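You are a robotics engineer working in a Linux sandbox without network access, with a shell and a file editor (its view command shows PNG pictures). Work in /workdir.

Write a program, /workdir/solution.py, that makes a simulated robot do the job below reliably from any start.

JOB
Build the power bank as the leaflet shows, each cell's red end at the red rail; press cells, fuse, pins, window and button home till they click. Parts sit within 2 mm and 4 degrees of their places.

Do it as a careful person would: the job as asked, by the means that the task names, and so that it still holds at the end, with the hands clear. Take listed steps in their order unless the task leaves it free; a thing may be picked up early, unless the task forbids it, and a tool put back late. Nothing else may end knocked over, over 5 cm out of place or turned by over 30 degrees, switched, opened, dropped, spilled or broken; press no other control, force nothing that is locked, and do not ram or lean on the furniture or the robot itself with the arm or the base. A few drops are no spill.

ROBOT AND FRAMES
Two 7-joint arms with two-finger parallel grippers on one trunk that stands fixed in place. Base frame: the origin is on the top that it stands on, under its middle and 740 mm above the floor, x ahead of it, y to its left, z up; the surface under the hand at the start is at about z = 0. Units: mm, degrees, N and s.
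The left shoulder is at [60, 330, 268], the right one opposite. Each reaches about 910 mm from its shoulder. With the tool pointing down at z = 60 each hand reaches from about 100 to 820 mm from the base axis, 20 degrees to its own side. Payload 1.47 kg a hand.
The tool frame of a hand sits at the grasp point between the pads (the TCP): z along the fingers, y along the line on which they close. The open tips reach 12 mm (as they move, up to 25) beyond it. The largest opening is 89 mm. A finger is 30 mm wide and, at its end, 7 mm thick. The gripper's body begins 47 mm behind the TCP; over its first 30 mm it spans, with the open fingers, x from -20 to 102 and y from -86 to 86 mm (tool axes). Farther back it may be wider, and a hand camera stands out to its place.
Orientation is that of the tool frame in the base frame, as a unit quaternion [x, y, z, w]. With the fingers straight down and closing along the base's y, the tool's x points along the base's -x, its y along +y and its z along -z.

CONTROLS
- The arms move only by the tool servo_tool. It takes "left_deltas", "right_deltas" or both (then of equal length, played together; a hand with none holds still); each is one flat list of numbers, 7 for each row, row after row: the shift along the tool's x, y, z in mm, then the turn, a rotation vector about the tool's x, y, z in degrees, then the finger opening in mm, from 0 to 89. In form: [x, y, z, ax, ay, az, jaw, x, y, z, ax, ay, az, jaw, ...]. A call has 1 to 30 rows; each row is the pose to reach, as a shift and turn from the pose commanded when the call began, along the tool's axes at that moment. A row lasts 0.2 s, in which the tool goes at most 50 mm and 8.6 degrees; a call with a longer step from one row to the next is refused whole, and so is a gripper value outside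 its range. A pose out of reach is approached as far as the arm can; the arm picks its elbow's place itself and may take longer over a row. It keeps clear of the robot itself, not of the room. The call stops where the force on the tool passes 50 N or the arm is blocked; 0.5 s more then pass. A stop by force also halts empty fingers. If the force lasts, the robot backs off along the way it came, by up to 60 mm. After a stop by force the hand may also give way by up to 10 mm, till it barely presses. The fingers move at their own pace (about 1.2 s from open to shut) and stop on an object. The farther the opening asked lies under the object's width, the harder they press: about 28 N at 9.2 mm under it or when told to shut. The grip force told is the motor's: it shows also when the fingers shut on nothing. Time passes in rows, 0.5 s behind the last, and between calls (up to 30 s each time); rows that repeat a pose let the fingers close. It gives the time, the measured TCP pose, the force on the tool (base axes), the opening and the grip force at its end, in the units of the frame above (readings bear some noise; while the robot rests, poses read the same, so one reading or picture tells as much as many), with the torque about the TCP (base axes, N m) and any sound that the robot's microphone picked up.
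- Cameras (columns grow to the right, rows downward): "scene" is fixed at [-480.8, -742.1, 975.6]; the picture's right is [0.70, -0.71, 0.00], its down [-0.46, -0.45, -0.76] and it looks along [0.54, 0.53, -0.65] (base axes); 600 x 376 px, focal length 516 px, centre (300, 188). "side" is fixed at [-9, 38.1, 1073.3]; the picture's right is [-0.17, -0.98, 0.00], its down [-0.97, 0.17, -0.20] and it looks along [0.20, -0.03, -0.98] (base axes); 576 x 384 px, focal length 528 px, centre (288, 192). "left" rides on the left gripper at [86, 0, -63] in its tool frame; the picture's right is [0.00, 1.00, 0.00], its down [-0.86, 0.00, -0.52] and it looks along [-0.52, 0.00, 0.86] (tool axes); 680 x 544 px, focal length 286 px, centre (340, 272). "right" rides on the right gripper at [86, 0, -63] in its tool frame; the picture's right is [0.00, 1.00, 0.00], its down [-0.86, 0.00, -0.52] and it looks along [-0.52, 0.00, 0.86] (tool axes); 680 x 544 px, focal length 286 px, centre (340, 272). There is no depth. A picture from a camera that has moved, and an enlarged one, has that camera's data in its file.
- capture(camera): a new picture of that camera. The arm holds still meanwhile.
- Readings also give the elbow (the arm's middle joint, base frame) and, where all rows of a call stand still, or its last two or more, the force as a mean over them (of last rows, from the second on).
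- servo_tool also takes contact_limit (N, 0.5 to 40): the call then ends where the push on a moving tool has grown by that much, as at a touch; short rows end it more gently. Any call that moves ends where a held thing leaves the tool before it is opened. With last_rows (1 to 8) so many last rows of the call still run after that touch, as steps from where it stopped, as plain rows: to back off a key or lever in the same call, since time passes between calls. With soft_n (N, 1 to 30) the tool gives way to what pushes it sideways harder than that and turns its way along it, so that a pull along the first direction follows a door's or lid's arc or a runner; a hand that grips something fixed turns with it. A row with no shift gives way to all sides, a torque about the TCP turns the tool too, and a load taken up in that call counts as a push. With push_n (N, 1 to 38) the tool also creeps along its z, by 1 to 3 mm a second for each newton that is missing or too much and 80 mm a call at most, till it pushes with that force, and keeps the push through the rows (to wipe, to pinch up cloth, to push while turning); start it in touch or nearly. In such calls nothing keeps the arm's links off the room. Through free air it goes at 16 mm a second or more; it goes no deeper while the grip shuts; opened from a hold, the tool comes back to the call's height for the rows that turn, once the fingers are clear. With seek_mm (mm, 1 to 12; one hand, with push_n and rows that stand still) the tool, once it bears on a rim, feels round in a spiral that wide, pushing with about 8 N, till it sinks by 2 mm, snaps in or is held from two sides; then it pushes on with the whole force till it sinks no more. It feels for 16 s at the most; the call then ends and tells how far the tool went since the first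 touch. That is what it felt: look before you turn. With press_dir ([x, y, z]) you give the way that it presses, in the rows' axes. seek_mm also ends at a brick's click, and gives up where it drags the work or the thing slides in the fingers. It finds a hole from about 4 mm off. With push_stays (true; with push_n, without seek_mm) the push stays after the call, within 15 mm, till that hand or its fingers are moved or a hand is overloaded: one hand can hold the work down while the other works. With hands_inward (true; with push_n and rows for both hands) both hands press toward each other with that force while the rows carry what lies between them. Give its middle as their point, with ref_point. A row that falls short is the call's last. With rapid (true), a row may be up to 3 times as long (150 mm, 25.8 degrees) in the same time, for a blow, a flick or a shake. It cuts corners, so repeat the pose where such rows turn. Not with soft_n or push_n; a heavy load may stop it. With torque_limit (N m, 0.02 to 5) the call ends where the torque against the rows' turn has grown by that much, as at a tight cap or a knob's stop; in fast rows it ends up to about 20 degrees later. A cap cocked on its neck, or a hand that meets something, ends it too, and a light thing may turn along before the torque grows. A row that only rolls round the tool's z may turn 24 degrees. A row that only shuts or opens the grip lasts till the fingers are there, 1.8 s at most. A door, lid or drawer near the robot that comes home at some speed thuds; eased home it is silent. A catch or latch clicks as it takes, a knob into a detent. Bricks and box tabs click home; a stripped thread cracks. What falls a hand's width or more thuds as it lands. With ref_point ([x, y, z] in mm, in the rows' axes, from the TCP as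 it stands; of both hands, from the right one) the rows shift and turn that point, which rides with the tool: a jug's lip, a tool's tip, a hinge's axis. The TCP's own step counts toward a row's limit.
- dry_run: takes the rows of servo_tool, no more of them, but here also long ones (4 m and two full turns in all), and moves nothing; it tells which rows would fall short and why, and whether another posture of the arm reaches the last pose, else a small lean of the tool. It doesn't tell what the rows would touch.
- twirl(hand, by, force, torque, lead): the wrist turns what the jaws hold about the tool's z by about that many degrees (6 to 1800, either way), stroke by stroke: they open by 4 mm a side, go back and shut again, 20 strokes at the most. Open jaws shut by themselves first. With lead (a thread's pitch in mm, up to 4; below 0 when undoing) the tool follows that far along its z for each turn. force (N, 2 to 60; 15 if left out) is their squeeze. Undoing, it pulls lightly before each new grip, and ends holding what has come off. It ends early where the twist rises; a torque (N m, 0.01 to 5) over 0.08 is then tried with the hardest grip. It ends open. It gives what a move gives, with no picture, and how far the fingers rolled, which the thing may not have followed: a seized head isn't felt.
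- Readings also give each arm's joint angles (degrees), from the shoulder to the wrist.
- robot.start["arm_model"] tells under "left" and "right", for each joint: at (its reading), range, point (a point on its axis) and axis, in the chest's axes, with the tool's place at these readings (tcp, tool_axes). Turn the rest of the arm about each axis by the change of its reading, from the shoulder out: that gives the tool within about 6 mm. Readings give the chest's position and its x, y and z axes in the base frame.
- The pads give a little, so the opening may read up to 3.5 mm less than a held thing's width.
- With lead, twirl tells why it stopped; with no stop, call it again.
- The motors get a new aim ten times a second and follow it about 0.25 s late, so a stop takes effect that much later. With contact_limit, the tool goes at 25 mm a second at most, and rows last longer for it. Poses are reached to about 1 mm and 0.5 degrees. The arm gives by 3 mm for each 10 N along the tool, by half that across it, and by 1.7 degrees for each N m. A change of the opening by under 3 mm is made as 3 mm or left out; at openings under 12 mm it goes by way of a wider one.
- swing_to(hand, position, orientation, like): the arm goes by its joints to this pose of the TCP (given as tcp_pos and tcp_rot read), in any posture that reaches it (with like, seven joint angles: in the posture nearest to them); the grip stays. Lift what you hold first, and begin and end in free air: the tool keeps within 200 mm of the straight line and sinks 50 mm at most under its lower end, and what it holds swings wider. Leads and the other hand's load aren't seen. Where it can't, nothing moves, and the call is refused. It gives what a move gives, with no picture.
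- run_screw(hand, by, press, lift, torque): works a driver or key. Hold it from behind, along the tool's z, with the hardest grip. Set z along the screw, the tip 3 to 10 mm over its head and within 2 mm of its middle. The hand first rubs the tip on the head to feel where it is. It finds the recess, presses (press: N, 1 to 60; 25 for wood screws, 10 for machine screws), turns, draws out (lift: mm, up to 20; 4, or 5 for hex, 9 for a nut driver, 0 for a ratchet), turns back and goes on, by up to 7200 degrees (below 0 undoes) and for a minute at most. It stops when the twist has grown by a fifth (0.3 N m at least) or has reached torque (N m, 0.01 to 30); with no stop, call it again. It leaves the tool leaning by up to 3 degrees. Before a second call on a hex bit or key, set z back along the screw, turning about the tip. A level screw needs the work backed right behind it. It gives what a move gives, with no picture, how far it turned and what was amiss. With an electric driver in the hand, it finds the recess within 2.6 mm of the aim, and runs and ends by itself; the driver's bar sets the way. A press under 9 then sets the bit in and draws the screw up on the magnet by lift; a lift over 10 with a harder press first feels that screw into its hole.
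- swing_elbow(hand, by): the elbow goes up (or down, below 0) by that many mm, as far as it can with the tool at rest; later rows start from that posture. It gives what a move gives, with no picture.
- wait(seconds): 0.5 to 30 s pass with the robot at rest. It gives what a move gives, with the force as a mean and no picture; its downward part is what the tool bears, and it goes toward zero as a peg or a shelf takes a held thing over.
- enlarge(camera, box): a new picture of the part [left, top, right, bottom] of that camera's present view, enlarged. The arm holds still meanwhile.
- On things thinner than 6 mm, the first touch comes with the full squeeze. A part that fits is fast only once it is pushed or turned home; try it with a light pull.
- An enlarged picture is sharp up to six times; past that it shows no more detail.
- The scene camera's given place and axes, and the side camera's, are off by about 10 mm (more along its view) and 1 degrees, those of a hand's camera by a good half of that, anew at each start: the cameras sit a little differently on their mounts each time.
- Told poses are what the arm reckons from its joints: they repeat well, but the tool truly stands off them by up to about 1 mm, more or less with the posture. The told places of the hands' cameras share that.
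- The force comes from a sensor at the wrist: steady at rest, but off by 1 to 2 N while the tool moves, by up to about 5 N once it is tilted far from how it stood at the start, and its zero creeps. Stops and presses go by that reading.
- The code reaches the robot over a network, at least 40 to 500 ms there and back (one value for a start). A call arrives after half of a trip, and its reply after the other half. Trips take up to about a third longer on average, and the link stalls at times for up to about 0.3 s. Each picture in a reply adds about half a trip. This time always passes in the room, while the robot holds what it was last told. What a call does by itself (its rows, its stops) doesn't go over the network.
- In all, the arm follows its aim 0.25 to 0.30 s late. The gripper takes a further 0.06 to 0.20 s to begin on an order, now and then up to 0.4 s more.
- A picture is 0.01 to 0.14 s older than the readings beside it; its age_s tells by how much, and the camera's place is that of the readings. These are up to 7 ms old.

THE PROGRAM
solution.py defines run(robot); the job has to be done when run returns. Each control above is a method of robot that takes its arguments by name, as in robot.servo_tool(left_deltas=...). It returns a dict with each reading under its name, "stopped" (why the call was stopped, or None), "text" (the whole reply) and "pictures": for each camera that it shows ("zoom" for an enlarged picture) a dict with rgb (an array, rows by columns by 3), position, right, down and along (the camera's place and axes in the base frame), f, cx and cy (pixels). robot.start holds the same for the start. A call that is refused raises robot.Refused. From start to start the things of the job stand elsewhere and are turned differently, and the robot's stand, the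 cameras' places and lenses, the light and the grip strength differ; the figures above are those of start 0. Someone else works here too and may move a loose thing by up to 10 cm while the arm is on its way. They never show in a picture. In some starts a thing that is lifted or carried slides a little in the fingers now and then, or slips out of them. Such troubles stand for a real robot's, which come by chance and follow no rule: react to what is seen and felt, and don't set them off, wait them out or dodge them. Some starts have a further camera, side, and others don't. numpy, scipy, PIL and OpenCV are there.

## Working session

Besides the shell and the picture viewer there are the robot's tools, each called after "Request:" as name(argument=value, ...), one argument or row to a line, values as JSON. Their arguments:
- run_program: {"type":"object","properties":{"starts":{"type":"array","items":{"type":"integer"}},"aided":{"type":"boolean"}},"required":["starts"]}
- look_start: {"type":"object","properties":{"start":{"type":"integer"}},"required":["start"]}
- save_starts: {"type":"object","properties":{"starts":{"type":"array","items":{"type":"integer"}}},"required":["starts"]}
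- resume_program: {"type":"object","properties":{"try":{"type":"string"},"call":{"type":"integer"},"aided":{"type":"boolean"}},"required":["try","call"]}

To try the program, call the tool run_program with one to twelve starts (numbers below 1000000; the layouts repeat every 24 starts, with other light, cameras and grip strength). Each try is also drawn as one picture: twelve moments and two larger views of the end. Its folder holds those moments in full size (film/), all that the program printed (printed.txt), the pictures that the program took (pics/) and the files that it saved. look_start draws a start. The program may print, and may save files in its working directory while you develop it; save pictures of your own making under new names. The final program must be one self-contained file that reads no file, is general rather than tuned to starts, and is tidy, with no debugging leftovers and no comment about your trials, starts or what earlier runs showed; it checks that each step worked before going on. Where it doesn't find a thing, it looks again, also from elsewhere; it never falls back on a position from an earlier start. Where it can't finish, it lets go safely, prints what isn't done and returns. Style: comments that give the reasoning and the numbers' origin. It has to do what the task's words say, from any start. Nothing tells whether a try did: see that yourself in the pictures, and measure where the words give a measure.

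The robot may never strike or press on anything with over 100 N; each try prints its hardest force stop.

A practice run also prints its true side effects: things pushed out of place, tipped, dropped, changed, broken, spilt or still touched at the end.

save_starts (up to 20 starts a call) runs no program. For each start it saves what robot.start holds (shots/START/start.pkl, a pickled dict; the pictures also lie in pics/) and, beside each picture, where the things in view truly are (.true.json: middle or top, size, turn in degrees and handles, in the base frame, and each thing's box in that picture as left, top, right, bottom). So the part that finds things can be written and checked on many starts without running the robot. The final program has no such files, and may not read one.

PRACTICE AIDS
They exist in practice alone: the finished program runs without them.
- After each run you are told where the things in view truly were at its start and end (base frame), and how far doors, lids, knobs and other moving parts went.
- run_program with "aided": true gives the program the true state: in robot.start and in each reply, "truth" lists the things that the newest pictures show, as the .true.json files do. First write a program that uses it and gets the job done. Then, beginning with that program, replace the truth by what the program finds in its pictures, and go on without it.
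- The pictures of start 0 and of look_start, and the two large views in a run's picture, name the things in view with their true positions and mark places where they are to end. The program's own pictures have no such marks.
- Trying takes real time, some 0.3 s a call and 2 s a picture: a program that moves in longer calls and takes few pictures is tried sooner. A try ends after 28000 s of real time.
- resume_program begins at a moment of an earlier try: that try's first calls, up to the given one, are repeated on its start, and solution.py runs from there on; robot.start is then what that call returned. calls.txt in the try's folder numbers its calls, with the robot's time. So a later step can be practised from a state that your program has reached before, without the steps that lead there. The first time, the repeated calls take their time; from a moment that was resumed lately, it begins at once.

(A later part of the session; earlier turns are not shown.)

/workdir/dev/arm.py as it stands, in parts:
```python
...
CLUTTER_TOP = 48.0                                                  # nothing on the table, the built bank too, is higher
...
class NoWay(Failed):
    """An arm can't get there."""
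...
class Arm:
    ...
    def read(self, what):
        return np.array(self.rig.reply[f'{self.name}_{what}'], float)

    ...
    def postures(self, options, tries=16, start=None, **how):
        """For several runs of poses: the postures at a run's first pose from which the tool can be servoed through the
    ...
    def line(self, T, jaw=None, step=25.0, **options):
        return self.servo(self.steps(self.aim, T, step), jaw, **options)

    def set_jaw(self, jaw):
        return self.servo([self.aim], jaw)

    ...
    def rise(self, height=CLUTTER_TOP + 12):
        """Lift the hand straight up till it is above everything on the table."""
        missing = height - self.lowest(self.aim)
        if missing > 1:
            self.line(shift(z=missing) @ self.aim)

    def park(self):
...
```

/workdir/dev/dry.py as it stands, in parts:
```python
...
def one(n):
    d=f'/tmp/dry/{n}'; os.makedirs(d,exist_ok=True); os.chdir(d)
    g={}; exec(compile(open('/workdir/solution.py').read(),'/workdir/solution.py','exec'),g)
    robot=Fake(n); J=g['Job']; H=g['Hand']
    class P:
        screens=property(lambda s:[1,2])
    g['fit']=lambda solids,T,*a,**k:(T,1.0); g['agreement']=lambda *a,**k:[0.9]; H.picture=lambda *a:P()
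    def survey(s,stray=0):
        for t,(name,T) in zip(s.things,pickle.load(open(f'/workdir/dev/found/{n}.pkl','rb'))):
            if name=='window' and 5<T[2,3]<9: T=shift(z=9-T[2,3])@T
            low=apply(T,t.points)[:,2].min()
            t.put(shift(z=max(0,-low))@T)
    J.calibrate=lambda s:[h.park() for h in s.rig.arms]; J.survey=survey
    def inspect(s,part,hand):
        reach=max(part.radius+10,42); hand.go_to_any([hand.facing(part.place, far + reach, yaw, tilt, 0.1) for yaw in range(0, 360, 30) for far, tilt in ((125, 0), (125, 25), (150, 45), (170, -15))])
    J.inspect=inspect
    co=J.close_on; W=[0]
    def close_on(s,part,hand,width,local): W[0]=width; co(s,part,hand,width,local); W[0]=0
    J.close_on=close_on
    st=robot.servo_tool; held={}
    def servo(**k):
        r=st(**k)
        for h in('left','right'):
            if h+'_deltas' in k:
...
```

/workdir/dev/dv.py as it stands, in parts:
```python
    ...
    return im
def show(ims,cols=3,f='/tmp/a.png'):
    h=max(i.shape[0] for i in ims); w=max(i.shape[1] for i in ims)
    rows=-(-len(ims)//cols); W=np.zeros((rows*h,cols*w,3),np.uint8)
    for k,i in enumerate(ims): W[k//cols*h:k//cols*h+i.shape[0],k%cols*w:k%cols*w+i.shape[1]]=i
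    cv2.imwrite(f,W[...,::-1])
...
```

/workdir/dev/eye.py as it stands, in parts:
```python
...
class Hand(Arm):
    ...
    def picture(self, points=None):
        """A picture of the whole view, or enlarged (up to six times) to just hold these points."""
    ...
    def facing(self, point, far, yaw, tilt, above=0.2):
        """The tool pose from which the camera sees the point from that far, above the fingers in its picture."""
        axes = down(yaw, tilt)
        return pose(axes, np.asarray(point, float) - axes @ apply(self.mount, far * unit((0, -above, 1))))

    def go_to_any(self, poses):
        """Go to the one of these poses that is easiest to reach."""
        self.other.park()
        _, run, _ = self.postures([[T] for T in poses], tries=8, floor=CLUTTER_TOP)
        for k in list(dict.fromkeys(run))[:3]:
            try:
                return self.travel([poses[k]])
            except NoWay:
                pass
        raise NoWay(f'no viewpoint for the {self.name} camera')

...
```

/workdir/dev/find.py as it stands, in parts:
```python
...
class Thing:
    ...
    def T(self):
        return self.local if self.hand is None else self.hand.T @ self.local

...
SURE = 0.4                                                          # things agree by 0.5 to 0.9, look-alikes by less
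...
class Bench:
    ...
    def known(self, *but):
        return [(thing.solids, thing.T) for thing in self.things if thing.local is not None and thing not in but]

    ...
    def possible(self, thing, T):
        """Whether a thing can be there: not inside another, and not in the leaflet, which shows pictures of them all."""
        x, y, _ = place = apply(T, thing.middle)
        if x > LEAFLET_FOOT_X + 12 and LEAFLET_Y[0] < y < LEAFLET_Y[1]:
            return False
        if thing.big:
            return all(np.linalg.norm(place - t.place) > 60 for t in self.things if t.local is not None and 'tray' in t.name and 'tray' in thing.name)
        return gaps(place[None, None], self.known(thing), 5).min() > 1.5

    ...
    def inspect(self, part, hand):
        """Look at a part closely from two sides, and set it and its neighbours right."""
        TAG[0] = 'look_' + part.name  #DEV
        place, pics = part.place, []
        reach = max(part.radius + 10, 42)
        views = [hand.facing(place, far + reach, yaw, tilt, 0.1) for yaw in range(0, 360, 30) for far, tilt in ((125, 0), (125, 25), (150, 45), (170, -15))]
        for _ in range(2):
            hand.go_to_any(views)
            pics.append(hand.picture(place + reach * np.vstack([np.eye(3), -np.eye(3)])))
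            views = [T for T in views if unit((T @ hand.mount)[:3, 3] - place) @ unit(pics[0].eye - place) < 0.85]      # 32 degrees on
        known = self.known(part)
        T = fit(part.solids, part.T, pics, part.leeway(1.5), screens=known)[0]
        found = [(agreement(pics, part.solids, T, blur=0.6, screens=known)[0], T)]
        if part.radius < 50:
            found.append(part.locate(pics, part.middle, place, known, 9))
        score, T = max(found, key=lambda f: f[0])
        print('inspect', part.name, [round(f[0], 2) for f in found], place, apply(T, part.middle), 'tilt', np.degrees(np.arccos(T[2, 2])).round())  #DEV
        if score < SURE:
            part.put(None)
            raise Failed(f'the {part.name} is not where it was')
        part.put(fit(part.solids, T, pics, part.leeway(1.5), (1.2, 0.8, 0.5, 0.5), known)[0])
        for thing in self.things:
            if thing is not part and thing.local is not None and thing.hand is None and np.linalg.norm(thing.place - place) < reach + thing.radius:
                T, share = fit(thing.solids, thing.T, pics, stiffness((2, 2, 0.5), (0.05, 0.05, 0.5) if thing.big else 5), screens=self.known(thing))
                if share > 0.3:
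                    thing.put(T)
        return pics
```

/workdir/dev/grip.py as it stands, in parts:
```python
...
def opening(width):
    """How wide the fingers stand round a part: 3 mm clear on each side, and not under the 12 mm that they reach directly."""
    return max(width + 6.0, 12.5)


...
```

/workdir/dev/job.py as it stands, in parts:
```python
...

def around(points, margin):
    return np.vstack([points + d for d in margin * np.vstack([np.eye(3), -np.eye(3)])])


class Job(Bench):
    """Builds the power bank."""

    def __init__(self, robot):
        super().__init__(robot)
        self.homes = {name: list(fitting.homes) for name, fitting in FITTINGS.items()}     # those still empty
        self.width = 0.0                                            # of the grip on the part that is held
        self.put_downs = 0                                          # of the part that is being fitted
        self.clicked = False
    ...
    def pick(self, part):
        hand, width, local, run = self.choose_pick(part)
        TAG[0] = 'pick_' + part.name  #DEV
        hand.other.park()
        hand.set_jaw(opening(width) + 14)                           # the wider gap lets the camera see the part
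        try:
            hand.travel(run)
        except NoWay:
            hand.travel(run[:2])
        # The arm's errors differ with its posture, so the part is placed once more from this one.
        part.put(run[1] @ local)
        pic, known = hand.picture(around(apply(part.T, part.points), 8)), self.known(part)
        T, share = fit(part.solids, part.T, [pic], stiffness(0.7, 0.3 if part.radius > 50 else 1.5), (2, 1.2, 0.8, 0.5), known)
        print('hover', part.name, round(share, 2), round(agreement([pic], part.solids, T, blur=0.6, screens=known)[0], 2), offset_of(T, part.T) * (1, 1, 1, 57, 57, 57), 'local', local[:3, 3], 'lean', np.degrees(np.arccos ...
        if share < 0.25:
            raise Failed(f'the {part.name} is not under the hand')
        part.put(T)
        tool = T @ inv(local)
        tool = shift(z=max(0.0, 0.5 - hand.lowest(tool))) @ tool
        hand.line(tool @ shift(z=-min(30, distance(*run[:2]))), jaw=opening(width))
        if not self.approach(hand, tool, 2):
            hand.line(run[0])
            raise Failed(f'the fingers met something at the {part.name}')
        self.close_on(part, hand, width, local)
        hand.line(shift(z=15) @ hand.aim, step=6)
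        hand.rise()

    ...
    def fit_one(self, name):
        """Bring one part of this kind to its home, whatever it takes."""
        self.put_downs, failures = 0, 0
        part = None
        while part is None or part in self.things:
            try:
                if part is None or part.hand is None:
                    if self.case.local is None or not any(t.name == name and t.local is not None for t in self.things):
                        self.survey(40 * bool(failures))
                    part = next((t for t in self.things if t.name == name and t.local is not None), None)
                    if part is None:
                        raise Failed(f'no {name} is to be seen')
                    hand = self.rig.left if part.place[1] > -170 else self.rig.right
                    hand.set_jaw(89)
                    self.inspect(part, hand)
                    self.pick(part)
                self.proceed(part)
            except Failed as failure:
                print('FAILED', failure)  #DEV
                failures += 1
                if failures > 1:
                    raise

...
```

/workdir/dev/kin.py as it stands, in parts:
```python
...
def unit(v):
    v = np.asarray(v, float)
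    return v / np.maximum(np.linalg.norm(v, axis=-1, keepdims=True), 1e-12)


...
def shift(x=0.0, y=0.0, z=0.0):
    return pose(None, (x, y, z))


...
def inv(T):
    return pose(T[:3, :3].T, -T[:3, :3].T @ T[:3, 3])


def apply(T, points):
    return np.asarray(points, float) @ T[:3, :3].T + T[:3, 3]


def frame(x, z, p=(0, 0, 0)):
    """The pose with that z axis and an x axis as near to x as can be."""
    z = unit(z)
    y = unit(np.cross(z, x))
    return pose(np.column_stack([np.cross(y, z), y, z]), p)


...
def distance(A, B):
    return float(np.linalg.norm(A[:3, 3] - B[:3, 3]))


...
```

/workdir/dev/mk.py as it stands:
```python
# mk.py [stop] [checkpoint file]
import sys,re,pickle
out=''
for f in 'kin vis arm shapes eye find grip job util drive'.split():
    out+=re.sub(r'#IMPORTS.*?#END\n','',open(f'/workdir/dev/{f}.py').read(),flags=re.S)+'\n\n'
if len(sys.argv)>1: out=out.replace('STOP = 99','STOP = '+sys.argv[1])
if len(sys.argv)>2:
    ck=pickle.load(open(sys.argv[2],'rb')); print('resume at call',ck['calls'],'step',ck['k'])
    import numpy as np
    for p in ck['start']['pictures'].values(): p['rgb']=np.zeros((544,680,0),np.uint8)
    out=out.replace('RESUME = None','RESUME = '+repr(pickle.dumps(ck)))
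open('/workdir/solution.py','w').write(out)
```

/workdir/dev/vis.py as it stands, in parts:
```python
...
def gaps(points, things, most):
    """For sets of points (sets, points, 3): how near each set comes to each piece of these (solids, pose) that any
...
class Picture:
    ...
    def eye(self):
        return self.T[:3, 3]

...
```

```bash
cd /workdir/runs; cat 021_start2/log.txt | cut -c1-220 | head -60; echo; cat 021_start9/log.txt | cut -c1-220 | grep -v -E "^found|^  not"; tail -22 021_start9/calls.txt | tr '\n' ';'; wc -l ../solution.py; ls 021_start9/*.png
```

```text
right mount [-4.08  1.76  1.91] [0.12 0.16 0.27] slack [0. 0. 0.]
left mount [1.91 2.74 0.9 ] [0.25 0.21 0.55] slack [0. 0. 0.]
found case 0.84 [213.15 -70.51  11.85]
  not case 0.84 [213.13 -70.5   -0.65]
right mount [-3.98  1.84  2.14] [-0.01  0.12  0.26] slack [0.18 0.05 0.12]
left mount [2.17 2.83 1.35] [-0.03  0.16  0.55] slack [0.07 0.07 0.07]
found parts tray 0.47 [257.6  184.4    8.14]
  not parts tray 0.47 [257.55 184.41   0.15]
found lid tray 0.59 [ 265.39 -304.62    5.83]
  not lid tray 0.55 [ 264.56 -305.89   -0.96]
  not lid tray 0.39 [259.62 181.02   0.16]
  not lid tray 0.36 [259.65 195.42  -0.18]
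found lid 0.78 [ 317.02 -304.24   16.95]
  not lid 0.48 [ 316.77 -293.09    3.05]
  not lid 0.34 [ 471.67 -193.12   -0.31]
found pad 0.87 [ 189.89 -307.53   12.98]
  not pad 0.86 [ 189.26 -307.44   10.54]
found pad 0.8 [ 234.7  -306.88   12.96]
found cell 0.83 [313.36 131.03  13.68]
found cell 0.81 [313.39 239.42  13.22]
found cell 0.78 [312.88  94.9   13.67]
found cell 0.75 [313.22 202.84  13.22]
found cell 0.7 [313.21 166.67  13.14]
found cell 0.63 [334.59 386.25  12.32]
  not pin 0.94 [215.77 306.42  10.97]
found pin 0.92 [180.08 295.09  10.6 ]
found pin 0.92 [229.02  56.69   9.64]
  not pin 0.92 [179.59 295.01  10.75]
  not pin 0.91 [186.25 275.22  16.34]
  not pin 0.4 [ 451.47 -290.54    6.44]
  not pin 0.37 [450.22 -51.19  13.1 ]
  not pin 0.36 [ 440.63 -132.11   18.82]
found button 0.73 [143.89  21.43   6.09]
found torch 0.67 [238.03 350.2    6.65]
found fuse 0.96 [291.46 -56.47   2.29]
  not fuse 0.95 [292.33 -53.61   2.1 ]
found board 0.58 [193.75 397.63   7.03]
  not board 0.58 [194.55 397.23   3.48]
found window 0.79 [292.86  21.39   4.26]
  not window 0.53 [ 459.27 -262.92    7.4 ]
==== 0 board call 71 clock 119 real 83 cpu 31 rss 260
FAILED no viewpoint for the left camera
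FAILED no viewpoint for the left camera
Traceback (most recent call last):
  File "solution.py", line 1853, in run
    job.fit_one(ORDER[k])
    ~~~~~~~~~~~^^^^^^^^^^
  File "solution.py", line 1781, in fit_one
    self.inspect(part, hand)
    ~~~~~~~~~~~~^^^^^^^^^^^^
  File "solution.py", line 1243, in inspect
    hand.go_to_any(views)
    ~~~~~~~~~~~~~~^^^^^^^
  File "solution.py", line 1019, in go_to_any
    raise NoWay(f'no viewpoint for the {self.name} camera')
<run_path>.NoWay: no viewpoint for the left camera


right mount [-8.59  1.97 11.61] [ 0.6   0.44 -0.08] slack [0. 0. 0.]
left mount [ 3.37 -0.32 -3.07] [ 0.55 -0.41 -0.29] slack [0. 0. 0.]
right mount [-8.32  1.98 12.12] [ 0.26  0.42 -0.11] slack [0.09 0.15 0.07]
left mount [ 3.38 -0.31 -3.02] [ 0.53 -0.42 -0.3 ] slack [0.05 0.1  0.09]
==== 0 board call 67 clock 92 real 77 cpu 31 rss 261
inspect board [np.float64(0.43), np.float64(0.43)] [232.8  194.95  10.62] [232.31 195.38  11.22] tilt 0.0
plan [(np.float64(20.2), 'left', np.float64(31.7), 10), (np.float64(20.9), 'left', np.float64(31.7), 10), (np.float64(21.5), 'right', np.float64(31.7), 10), (np.float64(21.7), 'right', np.float64(31.7), 10), (np.float64(
hover board 0.92 0.59 [ 0.18 -0.2   0.04 -0.25 -0.11 -0.1 ] local [ 8.84  0.05 34.06] lean 15.0
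approach [-0.35 -0.21  0.36] #77 133.9 left [232.3, 195.7, 38.6] F [0.0, 0.0, 0.4] gap 37.9 0.1 
closed #78 135.3 left [232.3, 195.7, 38.6] F [0.0, 0.0, 0.3] gap 0.0 20.9 
FAILED the left hand missed the board
inspect board [np.float64(0.01), 0] [232.46 195.23  11.22] [229.39 194.84  11.21] tilt 7.0
FAILED the board is not where it was
Traceback (most recent call last):
  File "solution.py", line 1853, in run
    job.fit_one(ORDER[k])
    ~~~~~~~~~~~^^^^^^^^^^
  File "solution.py", line 1781, in fit_one
    self.inspect(part, hand)
    ~~~~~~~~~~~~^^^^^^^^^^^^
  File "solution.py", line 1255, in inspect
    raise Failed(f'the {part.name} is not where it was')
<run_path>.Failed: the board is not where it was

64 92.5 s enlarge;65 92.6 s enlarge;66 92.8 s enlarge;67 93.1 s enlarge;68 120.4 s servo_tool;69 123.9 s servo_tool;70 124.0 s enlarge;71 126.6 s servo_tool;72 126.7 s enlarge;73 129.4 s servo_tool;74 130.8 s swing_to;75 130.9 s enlarge;76 132.0 s servo_tool;77 133.9 s servo_tool;78 135.3 s servo_tool;79 136.7 s servo_tool;80 138.3 s servo_tool;81 139.4 s servo_tool;82 140.7 s servo_tool;83 140.8 s enlarge;84 143.3 s servo_tool;85 143.4 s enlarge;1859 ../solution.py
021_start9/film.png
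021_start9/p001_r_.png
021_start9/p002_r_.png
021_start9/p003_r_.png
021_start9/p004_r_.png
021_start9/p005_l_.png
021_start9/p006_l_.png
021_start9/p007_l_.png
021_start9/p008_l_.png
021_start9/p009_r_.png
021_start9/p010_r_.png
021_start9/p011_r_.png
021_start9/p012_r_.png
021_start9/p013_r_.png
021_start9/p014_l_.png
021_start9/p015_l_.png
021_start9/p016_l_.png
021_start9/p017_l_.png
021_start9/p018_r_sur.png
021_start9/p019_l_sur.png
021_start9/p020_l_sur.png
021_start9/p021_l_sur.png
021_start9/p022_l_look_board.png
021_start9/p023_l_look_board.png
021_start9/p024_l_pick_board.png
021_start9/p025_l_look_board.png
021_start9/p026_l_look_board.png
```

View /workdir/runs/021_start9/film.png

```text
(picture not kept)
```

```bash
cd /workdir/dev; cat > mo.py <<'E'
# mo.py run pattern [cols] : montage of kept pictures
import sys,glob,cv2,numpy as np
fs=[f for p in sys.argv[2].split(',') for f in sorted(glob.glob(f'/workdir/runs/{sys.argv[1]}/p*{p}*.png'))]
cols=int(sys.argv[3]) if len(sys.argv)>3 else 4
w=1360//cols; h=w*4//5; W=np.zeros((-(-len(fs)//cols)*h,cols*w,3),np.uint8)
for k,f in enumerate(fs):
    im=cv2.resize(cv2.imread(f),(w,h),interpolation=cv2.INTER_AREA); cv2.putText(im,f.split('/')[-1][1:-4],(3,12),0,.45,(0,255,255),1); W[k//cols*h:k//cols*h+h,k%cols*w:k%cols*w+w]=im
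cv2.imwrite('/tmp/a.png',W)
E
python3 mo.py 021_start9 board 3
```

```text
(no output)
```

View /tmp/a.png

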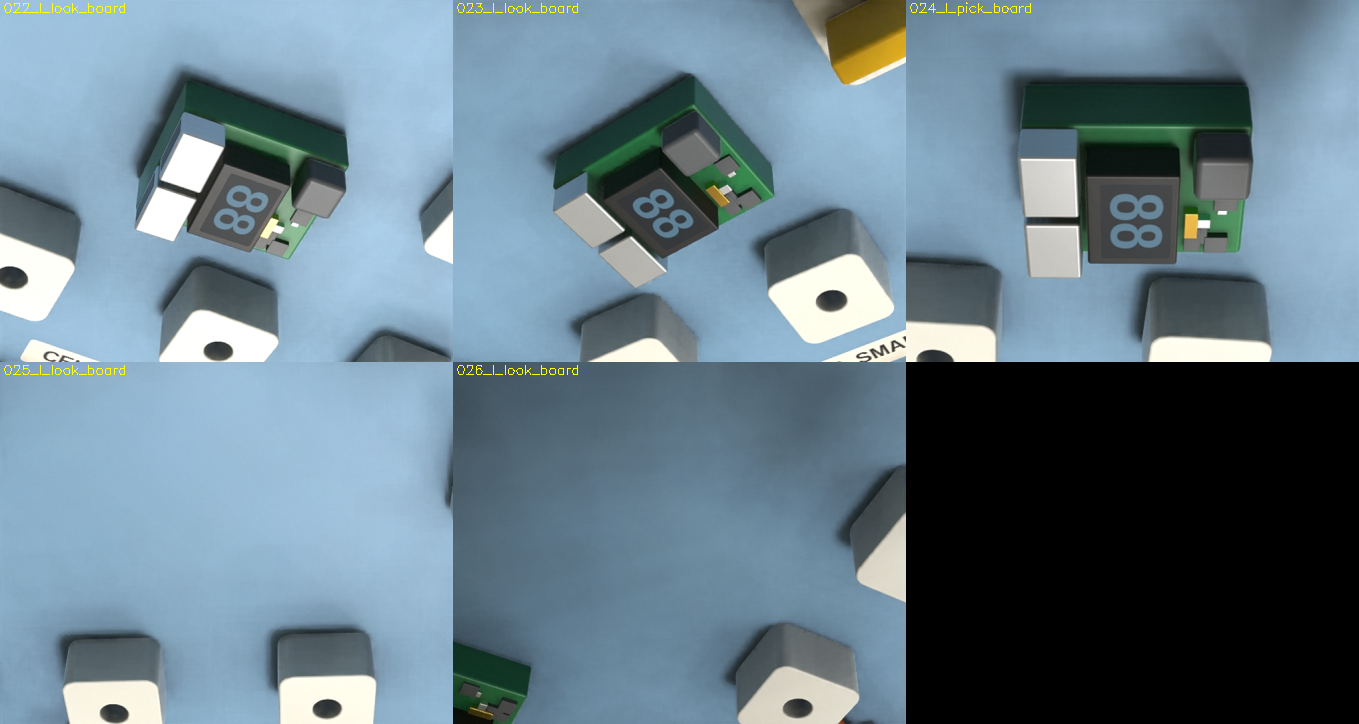

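```bash
cd /workdir/dev; python3 - <<'E'
def sub(f,a,b,n=1):
    s=open(f).read(); assert a in s,(f,a); open(f,'w').write(s.replace(a,b,n))
sub('find.py',"return gaps(place[None, None], self.known(thing), 5).min() > 1.5","return gaps(apply(T, [[thing.solids[0].middle]]), self.known(thing), 5).min() > 0.8")
s=open('find.py').read()
a=s.index("    def inspect("); b=s.index("        known = self.known(part)\n        T = fit")
s=s[:a]+'''    def close_ups(self, place, reach):
        """Two close pictures of what lies within reach of this place, from sides at least 30 degrees apart."""
        hands, pics = sorted(self.rig.arms, key=lambda hand: hand.chain.side * (-170 - place[1])), []
        for hand, ranges in [(hand, ranges) for hand in hands for ranges in ((130, 160), (200, 250))]:
            views = [hand.facing(place, far + reach, yaw, tilt, 0.1) for yaw in range(0, 360, 30)
                     for far, tilt in ((ranges[0], 0), (ranges[0], 25), (ranges[1], 45), (ranges[1], -15))]
            with contextlib.suppress(NoWay):
                while len(pics) < 2:
                    hand.go_to_any([T for T in views if all(unit((T @ hand.mount)[:3, 3] - place) @ unit(pic.eye - place) < 0.86 for pic in pics)])
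                    pics.append(hand.picture(around(place[None], reach)))
        if not pics:
            raise NoWay('no camera gets there')
        return pics

    def inspect(self, part):
        """Look at a part closely, and set it and its neighbours right."""
        TAG[0] = 'look_' + part.name  #DEV
        place, reach = part.place, max(part.radius + 10, 42)
        pics = self.close_ups(place, reach)
'''+s[b:]
s=s.replace("        if score < SURE:\n","        if score < 0.75 * SURE:\n")
open('find.py','w').write(s)
s=open('job.py').read()
a=s.index("def around("); b=s.index("class Job")
fn=s[a:b]; s=s[:a].rstrip()+'\n\n\n'+s[b:]
s=s.replace("""                    hand = self.rig.left if part.place[1] > -170 else self.rig.right
                    hand.set_jaw(89)
                    self.inspect(part, hand)
""","""                    self.inspect(part)
""").replace("if failures > 1:","if failures > 4:")
s=s.replace("""        hand.line(tool @ shift(z=-min(30, distance(*run[:2]))), jaw=opening(width))
""","""        hand.line(tool @ inv(run[1]) @ run[0] @ shift(z=3), jaw=opening(width))
""")
open('job.py','w').write(s)
sub('kin.py',"def frame(",'''def around(points, margin):
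    """The points, each moved by this margin to all six sides."""
    return np.vstack([points + d for d in margin * np.vstack([np.eye(3), -np.eye(3)])])


def frame(''')
sub('eye.py',"""        self.other.park()
        _, run, _ = self.postures([[T] for T in poses], tries=8, floor=CLUTTER_TOP)
""","""        self.other.park()
        if self.jaw < 89 and not self.load:                         # open fingers hide least
            self.rise()
            self.set_jaw(89)
        _, run, _ = self.postures([[T] for T in poses], tries=8, floor=CLUTTER_TOP)
""")
sub('find.py',"        hand.set_jaw(89)\n        hand.go_to_any","        hand.go_to_any")
s=open('dry.py').read()
a=s.index("    def inspect("); b=s.index("    J.inspect=")
s=s[:a]+"    def inspect(s,part): s.close_ups(part.place,max(part.radius+10,42))\n"+s[b:]
s=s.replace("H.picture=lambda *a:P()","H.picture=lambda h,*a:(lambda p:(setattr(p,'eye',(h.T@h.mount)[:3,3]),p)[1])(P())")
open('dry.py','w').write(s)
E
python3 mk.py 4
```

```text
(no output)
```

Request:
run_program(
  starts=[2,9],
)

```text
start 2: the program ran to its end; ended at 503 s after 244 calls; force stops 0; side effects: none; picture: runs/022_start2/film.png
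truly, at the start (base frame, mm): power bank case middle [213.0, -70.0, 13.0], turned -90.0 degrees; socket board middle [193.0, 397.0, 8.0], turned -101.0 degrees; torch module middle [238.0, 350.0, 8.0], turned 31.0 degrees; cell pad middle [236.0, -306.0, 14.0], turned -89.0 degrees; cell pad middle [191.0, -307.0, 14.0], turned -89.0 degrees; power bank lid middle [318.0, -304.0, 18.0], turned -89.0 degrees; flat fuse middle [292.0, -56.0, 3.0], turned -19.0 degrees; round cell middle [335.0, 386.0, 9.0], turned 168.0 degrees; round cell middle [313.0, 239.0, 14.0], turned 90.0 degrees; round cell middle [313.0, 203.0, 14.0], turned -90.0 degrees; round cell middle [313.0, 167.0, 14.0], turned -90.0 degrees; round cell middle [313.0, 131.0, 14.0], turned 90.0 degrees; round cell middle [313.0, 95.0, 14.0], turned -90.0 degrees; corner pin middle [216.0, 305.0, 11.0], turned -89.0 degrees; corner pin middle [187.0, 275.0, 18.0], turned -125.0 degrees; corner pin middle [180.0, 295.0, 11.0], turned 131.0 degrees
truly, at the end (base frame, mm): power bank case middle [213.0, -72.0, 13.0], turned -90.0 degrees; socket board middle [196.0, -140.0, 11.0], turned -90.0 degrees; torch module middle [238.0, -141.0, 11.0], turned -90.0 degrees; cell pad middle [236.0, -306.0, 14.0], turned -89.0 degrees; cell pad middle [191.0, -307.0, 14.0], turned -89.0 degrees; power bank lid middle [318.0, -304.0, 18.0], turned -89.0 degrees; flat fuse middle [220.0, -140.0, 17.0], turned 0.0 degrees; round cell middle [214.0, 0.0, 12.0], turned -89.0 degrees; round cell middle [313.0, 239.0, 14.0], turned 90.0 degrees; round cell middle [313.0, 203.0, 14.0], turned -90.0 degrees; round cell middle [313.0, 167.0, 14.0], turned -90.0 degrees; round cell middle [313.0, 131.0, 14.0],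 turned 90.0 degrees; round cell middle [313.0, 95.0, 14.0], turned -90.0 degrees; corner pin middle [216.0, 305.0, 11.0], turned -89.0 degrees; corner pin middle [187.0, 275.0, 18.0], turned -125.0 degrees; corner pin middle [180.0, 295.0, 11.0], turned 131.0 degrees

start 9: the program ran to its end; ended at 297 s after 167 calls; force stops 0; side effects: none; picture: runs/022_start9/film.png
truly, at the start (base frame, mm): power bank case middle [213.0, -70.0, 13.0], turned -90.0 degrees; socket board middle [233.0, 195.0, 12.0], turned -174.0 degrees; torch module middle [221.0, 352.0, 8.0], turned 180.0 degrees; cell pad middle [228.0, -312.0, 14.0], turned -90.0 degrees; cell pad middle [183.0, -312.0, 14.0], turned -90.0 degrees; power bank lid middle [310.0, -312.0, 18.0], turned -90.0 degrees; flat fuse middle [248.0, 145.0, 15.0], turned -88.0 degrees; round cell middle [320.0, 272.0, 14.0], turned -88.0 degrees; round cell middle [304.0, 365.0, 9.0], turned -78.0 degrees; round cell middle [322.0, 200.0, 14.0], turned -88.0 degrees; round cell middle [323.0, 164.0, 14.0], turned -88.0 degrees; round cell middle [324.0, 128.0, 14.0], turned 92.0 degrees; round cell middle [325.0, 92.0, 14.0], turned -88.0 degrees; corner pin middle [172.0, 235.0, 11.0], turned -25.0 degrees; corner pin middle [340.0, 243.0, 11.0], turned -161.0 degrees; corner pin middle [133.0, 225.0, 7.0], turned -4.0 degrees
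truly, at the end (base frame, mm): power bank case middle [221.0, -72.0, 13.0], turned -90.0 degrees; socket board middle [204.0, -140.0, 11.0], turned -90.0 degrees; torch module middle [246.0, -141.0, 11.0], turned -90.0 degrees; cell pad middle [228.0, -312.0, 14.0], turned -90.0 degrees; cell pad middle [183.0, -312.0, 14.0], turned -90.0 degrees; power bank lid middle [310.0, -312.0, 18.0], turned -90.0 degrees; flat fuse middle [248.0, 146.0, 15.0], turned -89.0 degrees; round cell middle [320.0, 272.0, 14.0], turned -88.0 degrees; round cell middle [304.0, 365.0, 9.0], turned -78.0 degrees; round cell middle [322.0, 200.0, 14.0], turned -88.0 degrees; round cell middle [323.0, 164.0, 14.0], turned -88.0 degrees; round cell middle [324.0, 128.0, 14.0], turned 92.0 degrees; round cell middle [325.0, 92.0, 14.0], turned -88.0 degrees; corner pin middle [172.0, 236.0, 11.0], turned 61.0 degrees; corner pin middle [339.0, 243.0, 11.0], turned -168.0 degrees; corner pin middle [133.0, 225.0, 7.0], turned -4.0 degrees
    job.fit_one(ORDER[k])
    ~~~~~~~~~~~^^^^^^^^^^
  File "solution.py", line 1792, in fit_one
    self.pick(part)
    ~~~~~~~~~^^^^^^
  File "solution.py", line 1585, in pick
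    raise Failed(f'the fingers met something at the {part.name}')
<run_path>.Failed: the fingers met something at the fuse
```

```bash
cd /workdir/runs; cat > ../dev/lg.sh <<'E'
#!/bin/bash
# lg.sh run [from step] [to step]
awk -v a=${2:-0} -v b=${3:-99} '/^====/{k=$2; on=(k>=a && k<=b)} on' /workdir/runs/$1/log.txt | grep -v -E "^found|^  not" | sed -E 's/np.float64\(([^)]*)\)/\1/g; s/ +/ /g' | cut -c1-${W:-260}
E
chmod +x ../dev/lg.sh; ../dev/lg.sh 022_start2
```

```text
==== 0 board call 66 clock 111 real 74 cpu 29 rss 263
inspect board [0.59, 0.56] [193.34 398.06 6.7 ] [192.31 398.58 4.1 ] tilt 8.0
plan [(76.8, 'right', 31.7, 2)] picks 12 {'left': 10, 'right': 6}
SWING OFF right [ 35. -2. 22. 110. -32. 66. -132.] [ 11.8 -0.2 -11.5 0.6 -0.4 0.5 0.2]
hover board 0.76 0.82 [ 2.02 -0.41 1.96 -3.1 -3.27 -0.73] local [18.99 -0.05 31.42] lean 22.0
approach [ 0.63 -0.11 0.47] #78 158.8 right [195.7, 406.4, 33.3] F [0.0, 0.0, 0.0] gap 38.0 0.0 
closed #79 160.2 right [196.0, 406.4, 33.7] F [0.0, 0.0, 0.5] gap 31.9 28.3 
proceed put_down 50.0
put down board [ 320. -130. 2.] [5.32] [0.]
approach [ 0.03 0.58 -0.06] #85 174.3 right [315.7, -138.7, 34.2] F [-0.3, -0.1, -0.2] gap 31.9 28.0 
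let go #86 176.0 right [315.7, -138.7, 34.2] F [-0.1, -0.2, 0.0] gap 38.0 0.1 
inspect board [0.48, 0.47] [ 320.53 -130.31 7.08] [ 321.58 -129.05 6.68] tilt 0.0
plan [(16.4, 'left', 31.7, 10), (17.2, 'left', 31.7, 10), (18.6, 'left', 31.7, 10), (20.6, 'left', 31.7, 10), (23.2, 'right', 31.7, 10)] picks 23 {'left': 10, 'right': 6}
hover board 0.83 0.63 [-0.76 -0.58 0.19 -0.15 0.19 0.04] local [-8.84 -0.05 34.06] lean 15.0
approach [-0.08 -0.52 0.16] #102 207.3 left [320.6, -129.6, 34.5] F [0.0, 0.2, 0.2] gap 38.0 0.0 
closed #103 208.9 left [320.7, -129.5, 34.8] F [0.0, 0.1, 0.6] gap 31.9 28.0 
proceed install 9.4
hold board 0.83 0.69 [-0.09 -0.02 -0.11 -0.21 0.19 0.16] gap 31.9
case 0.74 0.73 [ 0.07 0.96 -0.53 -0.18 -0.06 0.02]
approach [0.01 0.59 0.23] #109 221.8 left [195.0, -137.0, 54.0] F [-0.2, 0.0, 0.0] gap 31.9 27.7 
hold board 0.91 0.73 [ 0.16 0.15 -0.08 -0.18 0.06 0.13] gap 31.9
case 0.77 0.5 [-0.15 0.01 0.24 -0.02 -0. -0. ]
approach [-0.29 0.3 0.19] #111 224.4 left [195.2, -136.6, 40.6] F [0.1, 0.1, 0.0] gap 31.9 27.7 
set board drop 3.5 over [-0.27 -0.29 3.24]
let go #112 225.7 left [195.1, -136.7, 40.8] F [0.2, 0.1, 0.1] gap 38.0 0.1 
case 0.84 0.65 [ 0.06 0.11 0.61 0.07 0.02 -0.06]
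verify board 0.88 0.78 [ 0.19 0.07 0.6 0.04 -0.02 0.12]
==== 1 torch call 115 clock 228 real 121 cpu 33 rss 263
inspect torch [0.49, 0.51] [238.24 350.58 6.28] [237.78 350.54 6.45] tilt 4.0
plan [(27.2, 'left', 15.8, 10), (33.7, 'right', 15.8, 2), (33.8, 'right', 15.8, 2), (31.4, 'left', 15.8, 10), (37.0, 'left', 15.8, 10)] picks 25 {'left': 10, 'right': 7}
hover torch 0.74 0.52 [-0.13 -0.88 0.61 -1.31 -0.5 -0.8 ] local [ 1.94 0. 36.83] lean 16.0
approach [-0.05 -0.34 0.08] #128 254.0 left [245.1, 352.8, 35.3] F [-0.1, 0.1, -0.2] gap 21.6 0.1 
closed #129 255.7 left [245.1, 352.8, 35.4] F [-0.2, 0.2, 0.2] gap 16.0 27.7 
proceed install 13.5
hold torch 0.82 0.69 [-0.3 0.55 -0.05 0.07 0.24 0.17] gap 16.0
case 0.76 0.72 [ 0.23 0.96 -0.16 -0.13 0. 0. ]
approach [0.18 0.48 0.27] #135 267.5 left [237.7, -144.0, 55.6] F [-0.1, -0.1, 0.2] gap 16.0 27.8 
hold torch 0.87 0.65 [-0.37 0.16 -0.44 0.04 -0.64 -0.12] gap 16.0
case 0.87 0.67 [-0.15 -0.23 0.05 0. -0.01 0. ]
approach [-0.35 0.01 -0.91] #137 270.4 left [238.2, -143.9, 43.0] F [-0.3, 0.0, 0.7] gap 16.0 28.1 ["stopped in row 6 (left hand): the force on the tool changed by as much as was asked; the commanded pose now lies on the row's line, as far along as the tool go
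set torch drop 3.5 over [-0.09 -0.1 4.46]
let go #138 271.9 left [238.2, -143.8, 43.0] F [-0.2, 0.4, 0.4] gap 22.1 0.0 
case 0.8 0.73 [-0.2 0.29 -0. 0.02 0.02 -0.08]
verify torch 0.86 0.81 [ 0.29 -0.7 -0.59 -3.23 1.84 0.58]
==== 2 fuse call 141 clock 275 real 141 cpu 35 rss 263
inspect fuse [0.95, 0.95] [290.78 -57.3 2.72] [290.84 -56.13 2.45] tilt 90.0
plan [(62.9, 'right', 18.8, 2), (66.0, 'left', 18.8, 2), (80.0, 'left', 18.8, 2), (80.1, 'left', 18.8, 2), (81.4, 'right', 18.8, 2)] picks 12 {'left': 4, 'right': 4}
hover fuse 0.99 0.88 [ 0.81 -0.25 0.33 -0.01 -0.46 -0.36] local [-10.95 0. 24.06] lean 1.0
approach [-1.63 -1.49 0.41] #154 299.0 right [294.5, -44.6, 26.5] F [-0.1, -0.1, -0.1] gap 24.8 0.1 
FAILED the fingers met something at the fuse
inspect fuse [0.83, 0.82] [291.65 -56.38 2.75] [291.32 -56.41 3.12] tilt 91.0
plan [(53.6, 'right', 18.8, 2), (56.2, 'left', 18.8, 2), (70.5, 'left', 18.8, 2), (71.2, 'left', 18.8, 2), (72.5, 'right', 18.8, 2)] picks 12 {'left': 4, 'right': 4}
hover fuse 0.99 0.88 [ 0.4 0.08 0.28 -0.24 0.13 0.04] local [-10.95 0. 23.26] lean 1.0
approach [-0.73 0.62 -1.39] #170 335.7 right [296.6, -44.3, 28.2] F [-0.4, -0.3, 0.0] gap 24.8 0.2 
closed #171 337.1 right [296.9, -44.2, 29.6] F [-0.9, -0.4, 3.4] gap 0.0 22.4 
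FAILED the right hand missed the fuse
inspect fuse [0.28, 0.46] [291.76 -56.31 3.46] [299.46 -59.41 9.36] tilt 3.0
plan [(13.0, 'left', 5.2, 10), (13.0, 'left', 5.2, 10), (13.8, 'left', 5.2, 10), (13.9, 'left', 5.2, 10), (17.7, 'left', 5.2, 10)] picks 26 {'left': 28, 'right': 22}
hover fuse 0.45 0.61 [ 1.21 -0.25 0.01 -0.1 -0.39 -3.17] local [-3. 0. 31.36] lean 4.0
approach [ 0.46 -0.26 0.33] #183 362.7 left [301.8, -54.5, 37.4] F [-0.3, 0.2, 0.0] gap 12.8 0.0 
closed #184 364.2 left [301.8, -54.4, 37.5] F [-0.4, 0.3, -0.1] gap 5.2 26.5 
proceed install 7.0
hold fuse 0.72 0.42 [-0.23 0.25 -0.24 -0.03 0.06 0.04] gap 5.2
case 0.84 0.73 [-0.06 0.44 -0.46 0.12 0.02 -0.1 ]
approach [0.04 0.08 0.61] #190 378.0 left [220.4, -140.5, 53.6] F [-0.3, 0.4, 0.3] gap 5.2 26.8 
hold fuse 0.68 0.49 [ 0.07 0.37 0.2 -0.06 0.09 0.15] gap 5.2
case 0.73 0.5 [ 0.11 0.55 0.04 -0.02 -0.02 0.02]
approach [ 0.81 -0.26 -4.04] #192 380.4 left [221.2, -140.7, 49.0] F [-0.1, 0.3, 0.3] gap 5.2 26.7 ["stopped in row 4 (left hand): the force on the tool changed by as much as was asked; the commanded pose now lies on the row's line, as far along as the tool go
set fuse drop 3.0 over [0.92 0.27 7.02]
seek #193 397.9 left [225.0, -141.4, 47.9] F [-1.3, 2.0, 7.5] gap 5.2 26.9 ['the left tool went since the first touch: [3.9, -0.2, -1.0]']
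sought [1.55 4.12 5.93]
let go #194 400.2 left [224.6, -140.8, 47.8] F [-0.3, 0.1, 0.1] gap 12.0 0.1 
approach [-0.84 -0.82 -9.26] #199 409.1 left [221.2, -137.0, 54.6] F [-0.3, 0.2, 0.4] gap 0.0 22.1 ["stopped in row 3 (left hand): the force on the tool changed by as much as was asked; the commanded pose now lies on the row's line, as far along as the tool go
press 12 [-0.54 -1.12 -6.96] #200 410.7 left [220.9, -137.3, 54.3] F [-0.7, 2.7, 11.8] gap 0.0 21.8 
press 22 [-1.45 -3.02 -6.85] #201 412.4 left [221.8, -139.2, 54.2] F [0.1, 4.6, 21.1] gap 0.0 21.5 
press 32 [-6.76 -5.8 -5.85] #202 414.0 left [227.1, -142.0, 53.2] F [6.5, 1.9, 25.9] gap 0.0 22.2 
case 0.29 0.16 [ 0.32 -1.83 0.18 -0.02 0.04 -0.01]
verify fuse 0.58 0.33 [-0.12 0.39 1.61 -2.23 0.43 -0.36]
==== 3 cell call 205 clock 417 real 207 cpu 39 rss 263
inspect cell [0.57, 0.57] [335.64 387.27 7.25] [335.42 385.72 9.41] tilt 90.0
plan [(27.8, 'left', 64.4, 10), (31.9, 'left', 64.4, 2), (32.2, 'left', 64.4, 2), (32.7, 'left', 64.4, 2), (34.4, 'left', 64.4, 2)] picks 50 {'left': 14, 'right': 13}
hover cell 0.95 0.48 [ 0.14 -0.08 -0.06 0.18 0.18 -0.18] local [ 0. 0. 23.6] lean 0.0
approach [ 0.17 0.24 -0.57] #218 442.3 left [335.8, 385.3, 33.6] F [-0.6, 0.6, 0.0] gap 69.9 0.2 
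closed #219 444.5 left [335.6, 385.1, 33.6] F [-0.5, 0.1, 0.4] gap 65.1 27.3 
proceed install 12.1
hold cell 0.98 0.73 [-0.14 -0.19 0.35 -0.03 -0.01 0.04] gap 65.1
case 0.28 0.14 [-0.34 -1.08 -1.01 -0.08 0.08 0.17]
approach [-0.34 -0.06 -0.67] #225 456.4 left [212.9, 1.2, 57.1] F [-0.5, 0.3, -0.2] gap 65.1 27.6 
hold cell 0.81 0.67 [-0.12 -0.05 -0.23 0.29 -0.12 -0.18] gap 65.1
case 0.28 0.11 [ 0.35 -0.62 -0.18 0.07 -0. 0. ]
approach [ 0.31 -0.48 -11.23] #227 458.7 left [212.7, 1.2, 51.9] F [-0.8, 0.3, 0.4] gap 65.1 27.5 ["stopped in row 4 (left hand): the force on the tool changed by as much as was asked; the commanded pose now lies on the row's line, as far along as the tool got
set cell drop 5.571428571428571 over [-0.12 -0.71 16.81]
seek #228 476.9 left [212.1, 1.3, 38.4] F [-0.3, 0.7, 0.8] gap 65.1 27.8 ['the left tool went since the first touch: [-1.0, 0.7, -13.2]', 'stopped in row 5 (left hand): it sank and bears again, or is held from two sides; the commanded pose is now the measured 
sought [-0.58 -0.93 3.3 ]
let go #229 478.1 left [212.1, 1.1, 38.4] F [-0.4, 0.4, 0.1] gap 70.3 0.0 
approach [ 0.6 0.4 -9.47] #236 490.2 left [213.7, -0.0, 51.5] F [-0.5, 0.4, 0.0] gap 0.0 21.5 ["stopped in row 6 (left hand): the force on the tool changed by as much as was asked; the commanded pose now lies on the row's line, as far along as the tool got"]
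press 12 [ 1.52 0.89 -2.07] #237 491.9 left [214.6, -0.5, 46.1] F [-0.3, 2.9, 9.1] gap 0.0 21.1 ['heard: snap']
press 22 [ 2.33 3.79 -0.97] #238 493.5 left [215.4, -3.4, 45.0] F [-1.9, 4.1, 22.4] gap 0.0 21.0 
press 32 [ 2.53 4.29 -0.77] #239 495.2 left [215.6, -3.9, 44.8] F [-2.8, 6.8, 29.5] gap 0.0 21.1 
case 0.83 0.74 [-0.26 -0.73 1.18 -0.02 -0.09 -0.46]
verify cell 0.94 0.68 [0.02 1.45 2.25 1.05 0.99 0.8 ]
==== 4 cell call 242 clock 498 real 246 cpu 43 rss 263
```

```bash
cd /workdir/runs; ../dev/lg.sh 022_start9 | head -60
```

```text
==== 0 board call 64 clock 89 real 72 cpu 32 rss 261
inspect board [0.62, 0.61] [232.9 194.75 11.03] [232.74 195.73 11.05] tilt 0.0
plan [(20.4, 'left', 31.7, 10), (20.9, 'left', 31.7, 10), (21.4, 'right', 31.7, 10), (21.7, 'right', 31.7, 10), (27.0, 'right', 31.7, 10)] picks 25 {'left': 10, 'right': 6}
hover board 0.9 0.58 [-0.07 -0.3 0.1 -0.11 0.09 -0.1 ] local [ 8.84 0.05 34.06] lean 15.0
approach [-0.31 -0.18 -0.36] #73 132.9 left [232.9, 195.8, 39.3] F [0.0, -0.3, 0.5] gap 37.9 0.0 
closed #74 134.1 left [232.9, 195.8, 39.2] F [0.0, -0.2, 0.4] gap 32.1 25.4 
proceed install 10.6
hold board 0.92 0.73 [-0.52 -0.14 0.16 0.06 0.59 -0.01] gap 32.1
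case 0.93 0.77 [-0.17 -0.06 -0.05 0.05 -0.03 0.01]
approach [-0.16 -0.11 -0.06] #80 143.3 left [196.2, -136.9, 55.7] F [0.2, 0.0, 0.0] gap 32.1 26.2 
hold board 0.75 0.66 [ 0.13 -0.01 -0.14 0.23 -0.31 -0.03] gap 32.1
case 0.99 0.68 [ 0.25 -0.01 -0.07 0. 0. 0. ]
approach [ 0.15 -0.25 0.09] #82 145.4 left [196.2, -137.0, 41.8] F [0.2, -0.3, 0.0] gap 32.1 25.4 
set board drop 3.5 over [ 0.06 -0.42 3.38]
let go #83 146.4 left [196.5, -137.0, 41.9] F [0.2, 0.0, 0.3] gap 37.9 0.1 
case 0.93 0.73 [-0.19 0.17 0.05 0.07 -0.03 -0.06]
verify board 0.82 0.65 [-0.62 -0.07 0.82 0.41 0.01 -0.46]
==== 1 torch call 86 clock 149 real 96 cpu 34 rss 261
inspect torch [0.48, 0.49] [222. 351.32 7.8 ] [221.63 353. 7.99] tilt 3.0
plan [(22.5, 'left', 15.8, 10), (31.1, 'left', 15.8, 2), (31.5, 'left', 15.8, 10), (37.7, 'left', 15.8, 2), (66.7, 'left', 15.8, 2)] picks 25 {'left': 10, 'right': 8}
hover torch 0.82 0.62 [-0.18 -0.46 0.01 2.19 0.23 -0.07] local [ 7.94 0. 34.33] lean 17.0
approach [-0.25 -0.03 0.34] #98 171.7 left [222.9, 353.3, 35.2] F [0.0, -0.2, 0.6] gap 22.0 0.1 
closed #99 173.0 left [223.0, 353.2, 35.3] F [0.2, -0.1, 0.9] gap 16.0 25.8 
proceed install 11.4
hold torch 0.83 0.67 [ 0.39 -0.2 0.49 -0. -0.17 -0.11] gap 16.0
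case 0.91 0.82 [ 0.04 0.02 0.21 0.01 0.06 -0.06]
approach [-0.09 0.11 -0.07] #105 182.8 left [238.3, -137.3, 55.7] F [0.3, 0.1, 0.3] gap 16.0 26.0 
hold torch 0.8 0.53 [-0.36 -0.09 0.08 0.1 1.01 -0.11] gap 16.0
case 0.94 0.7 [-0.14 0.03 0.1 -0.01 0. 0. ]
approach [-3.28 0.65 -7.09] #107 184.6 left [238.7, -137.4, 49.9] F [0.2, 0.1, 0.5] gap 16.0 25.8 ["stopped in row 5 (left hand): the force on the tool changed by as much as was asked; the commanded pose now lies on the row's line, as far along as the tool got
set torch drop 3.5 over [ 0.96 0.65 11.21]
seek #108 202.6 left [240.9, -139.5, 39.1] F [0.8, 2.2, 8.8] gap 16.0 25.8 ['the left tool went since the first touch: [2.9, 1.1, 0.0]']
sought [3.17 2.97 0.42]
let go #109 204.1 left [240.4, -139.3, 39.2] F [-0.1, 0.4, 0.9] gap 21.6 0.1 
case 0.23 0.12 [ 1.59 0.2 1.76 -0.16 -0.02 0.4 ]
verify torch 0.49 0.18 [ 0.6 0.24 0.8 -3.86 0.78 0.56]
==== 2 fuse call 112 clock 207 real 128 cpu 36 rss 261
inspect fuse [0.76, 0.61] [248.12 145.62 14.81] [248.74 145.51 15.67] tilt 1.0
plan [(17.0, 'left', 5.2, 10), (21.0, 'left', 5.2, 2), (17.1, 'left', 5.2, 10), (21.8, 'left', 5.2, 2), (18.1, 'left', 5.2, 10)] picks 28 {'left': 28, 'right': 22}
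hover fuse 0.85 0.85 [-0.51 0.04 -0.28 -0.1 0.01 -0.25] local [-3. 0. 31.36] lean 1.0
approach [-0.12 3.4 3.6 ] #122 225.6 left [244.9, 142.8, 40.4] F [0.1, 0.2, 0.3] gap 12.5 0.1 
FAILED the fingers met something at the fuse
inspect fuse [0.88, 0.75] [248.31 145.49 15.52] [247.69 145.94 14.73] tilt 0.0
plan [(15.8, 'left', 5.2, 10), (16.8, 'left', 5.2, 10), (20.9, 'left', 5.2, 2), (21.2, 'left', 5.2, 2), (17.3, 'left', 5.2, 10)] picks 27 {'left': 28, 'right': 22}
hover fuse 1.0 0.88 [ 0.32 -0.12 -0.17 0.05 -0.75 -0.29] local [-3. 0. 31.36] lean 0.0
approach [-0.82 3.32 3.45] #133 242.6 left [244.4, 143.5, 39.5] F [0.1, 0.3, 0.1] gap 12.0 0.0 
FAILED the fingers met something at the fuse
inspect fuse [0.88, 0.88] [247.96 145.84 14.54] [248.38 146.07 14.85] tilt 1.0
plan [(16.3, 'left', 5.2, 10), (17.3, 'left', 5.2, 10), (17.5, 'left', 5.2, 10), (21.6, 'left', 5.2, 2), (21.9, 'left', 5.2, 2)] picks 28 {'left': 28, 'right': 22}
hover fuse 1.0 0.88 [-0.18 -0.01 -0.17 0.05 0.11 0.05] local [-3. 0. 31.36] lean 1.0
approach [-0.6 3.66 3.32] #144 261.6 left [244.3, 143.6, 39.8] F [0.0, 0.0, 0.3] gap 12.0 0.1 
FAILED the fingers met something at the fuse
inspect fuse [0.88, 0.74] [248.23 146.04 14.71] [247.7 146.25 14.63] tilt 0.0
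plan [(15.9, 'left', 5.2, 10), (17.0, 'left', 5.2, 10), (21.1, 'left', 5.2, 2), (17.2, 'left', 5.2, 10), (17.8, 'left', 5.2, 10)] picks 27 {'left': 28, 'right': 22}
hover fuse 1.0 0.88 [ 0.17 -0.08 -0.08 0.05 -0.63 -0.25] local [-3. 0. 31.36] lean 0.0
approach [-0.49 3.08 3.21] #155 278.5 left [244.6, 143.5, 39.8] F [0.1, 0.1, 0.4] gap 12.0 0.1 
FAILED the fingers met something at the fuse
inspect fuse [0.82, 0.69] [247.85 146.14 14.59] [247.82 146.44 14.93] tilt 0.0
plan [(15.9, 'left', 5.2, 10), (20.9, 'left', 5.2, 2), (17.0, 'left', 5.2, 10), (17.3, 'left', 5.2, 10), (21.3, 'left', 5.2, 2)] picks 28 {'left': 28, 'right': 22}
hover fuse 1.0 0.88 [-0.06 -0.28 -0.28 0.06 -0.58 -0.31] local [-3. 0. 31.36] lean 0.0
```

```bash
cd /workdir/dev; python3 mo.py 022_start2 fuse,ver_cell 4; cat drift.py
```

```text
from fake import *
D=pickle.load(open('../runs/014_start2/drift.pkl','rb')); st=Fake(2).start; ch={h:Chain(st,h) for h in('left','right')}
def null(c,q):
    P,A,p,R=c.forward(q); J=np.vstack([np.cross(A[0],p[0]-P[0]).T/1000,A[0].T]); n=np.linalg.svd(J)[2][-1]; return n*np.sign(n[2]),P[0],A[0]
rows=[]
for h,b,q,r,stop in D:
    if stop: print('stop',h,q,r,stop[:70]); continue
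    n,P,A=null(ch[h],q); rows.append((h,b,q,r,n,n@(r-q),P,A))
s=np.array([r[5] for r in rows]); print(len(s),np.percentile(np.abs(s),[25,50,75,90,97,100]))
np.set_printoptions(formatter={'float':lambda v:'%5.0f'%v})
for i in np.argsort(-np.abs(s))[:14]: h,b,q,r,n,_,P,A=rows[i]; print(h[0],q,r-q,'from',b-q)
np.set_printoptions(formatter=None,precision=3)
ok=np.abs(s)<15
def reg(name,F):
    F=np.array(F); c=np.linalg.lstsq(F[ok],s[ok],rcond=None)[0]; print(name,c,'res',np.std((s-F@c)[ok]),'of',np.std(s[ok]))
reg('lin',[np.r_[r[4]*r[2]/100,r[4]] for r in rows])
reg('from',[np.r_[r[4]@(r[1]-r[2])/100] for r in rows])
def elb(r):
    h,b,q,_,n,_,P,A=r; v=(np.cross(A[:3],P[3]-P[:3])*n[:3,None]).sum(0)/300; return v*(1,ch[h].side,1)
reg('elbow',[elb(r) for r in rows])
reg('all',[np.r_[r[4]*r[2]/100,r[4],r[4]*(r[2]/100)**3,elb(r),r[4]@(r[1]-r[2])/100] for r in rows])
```

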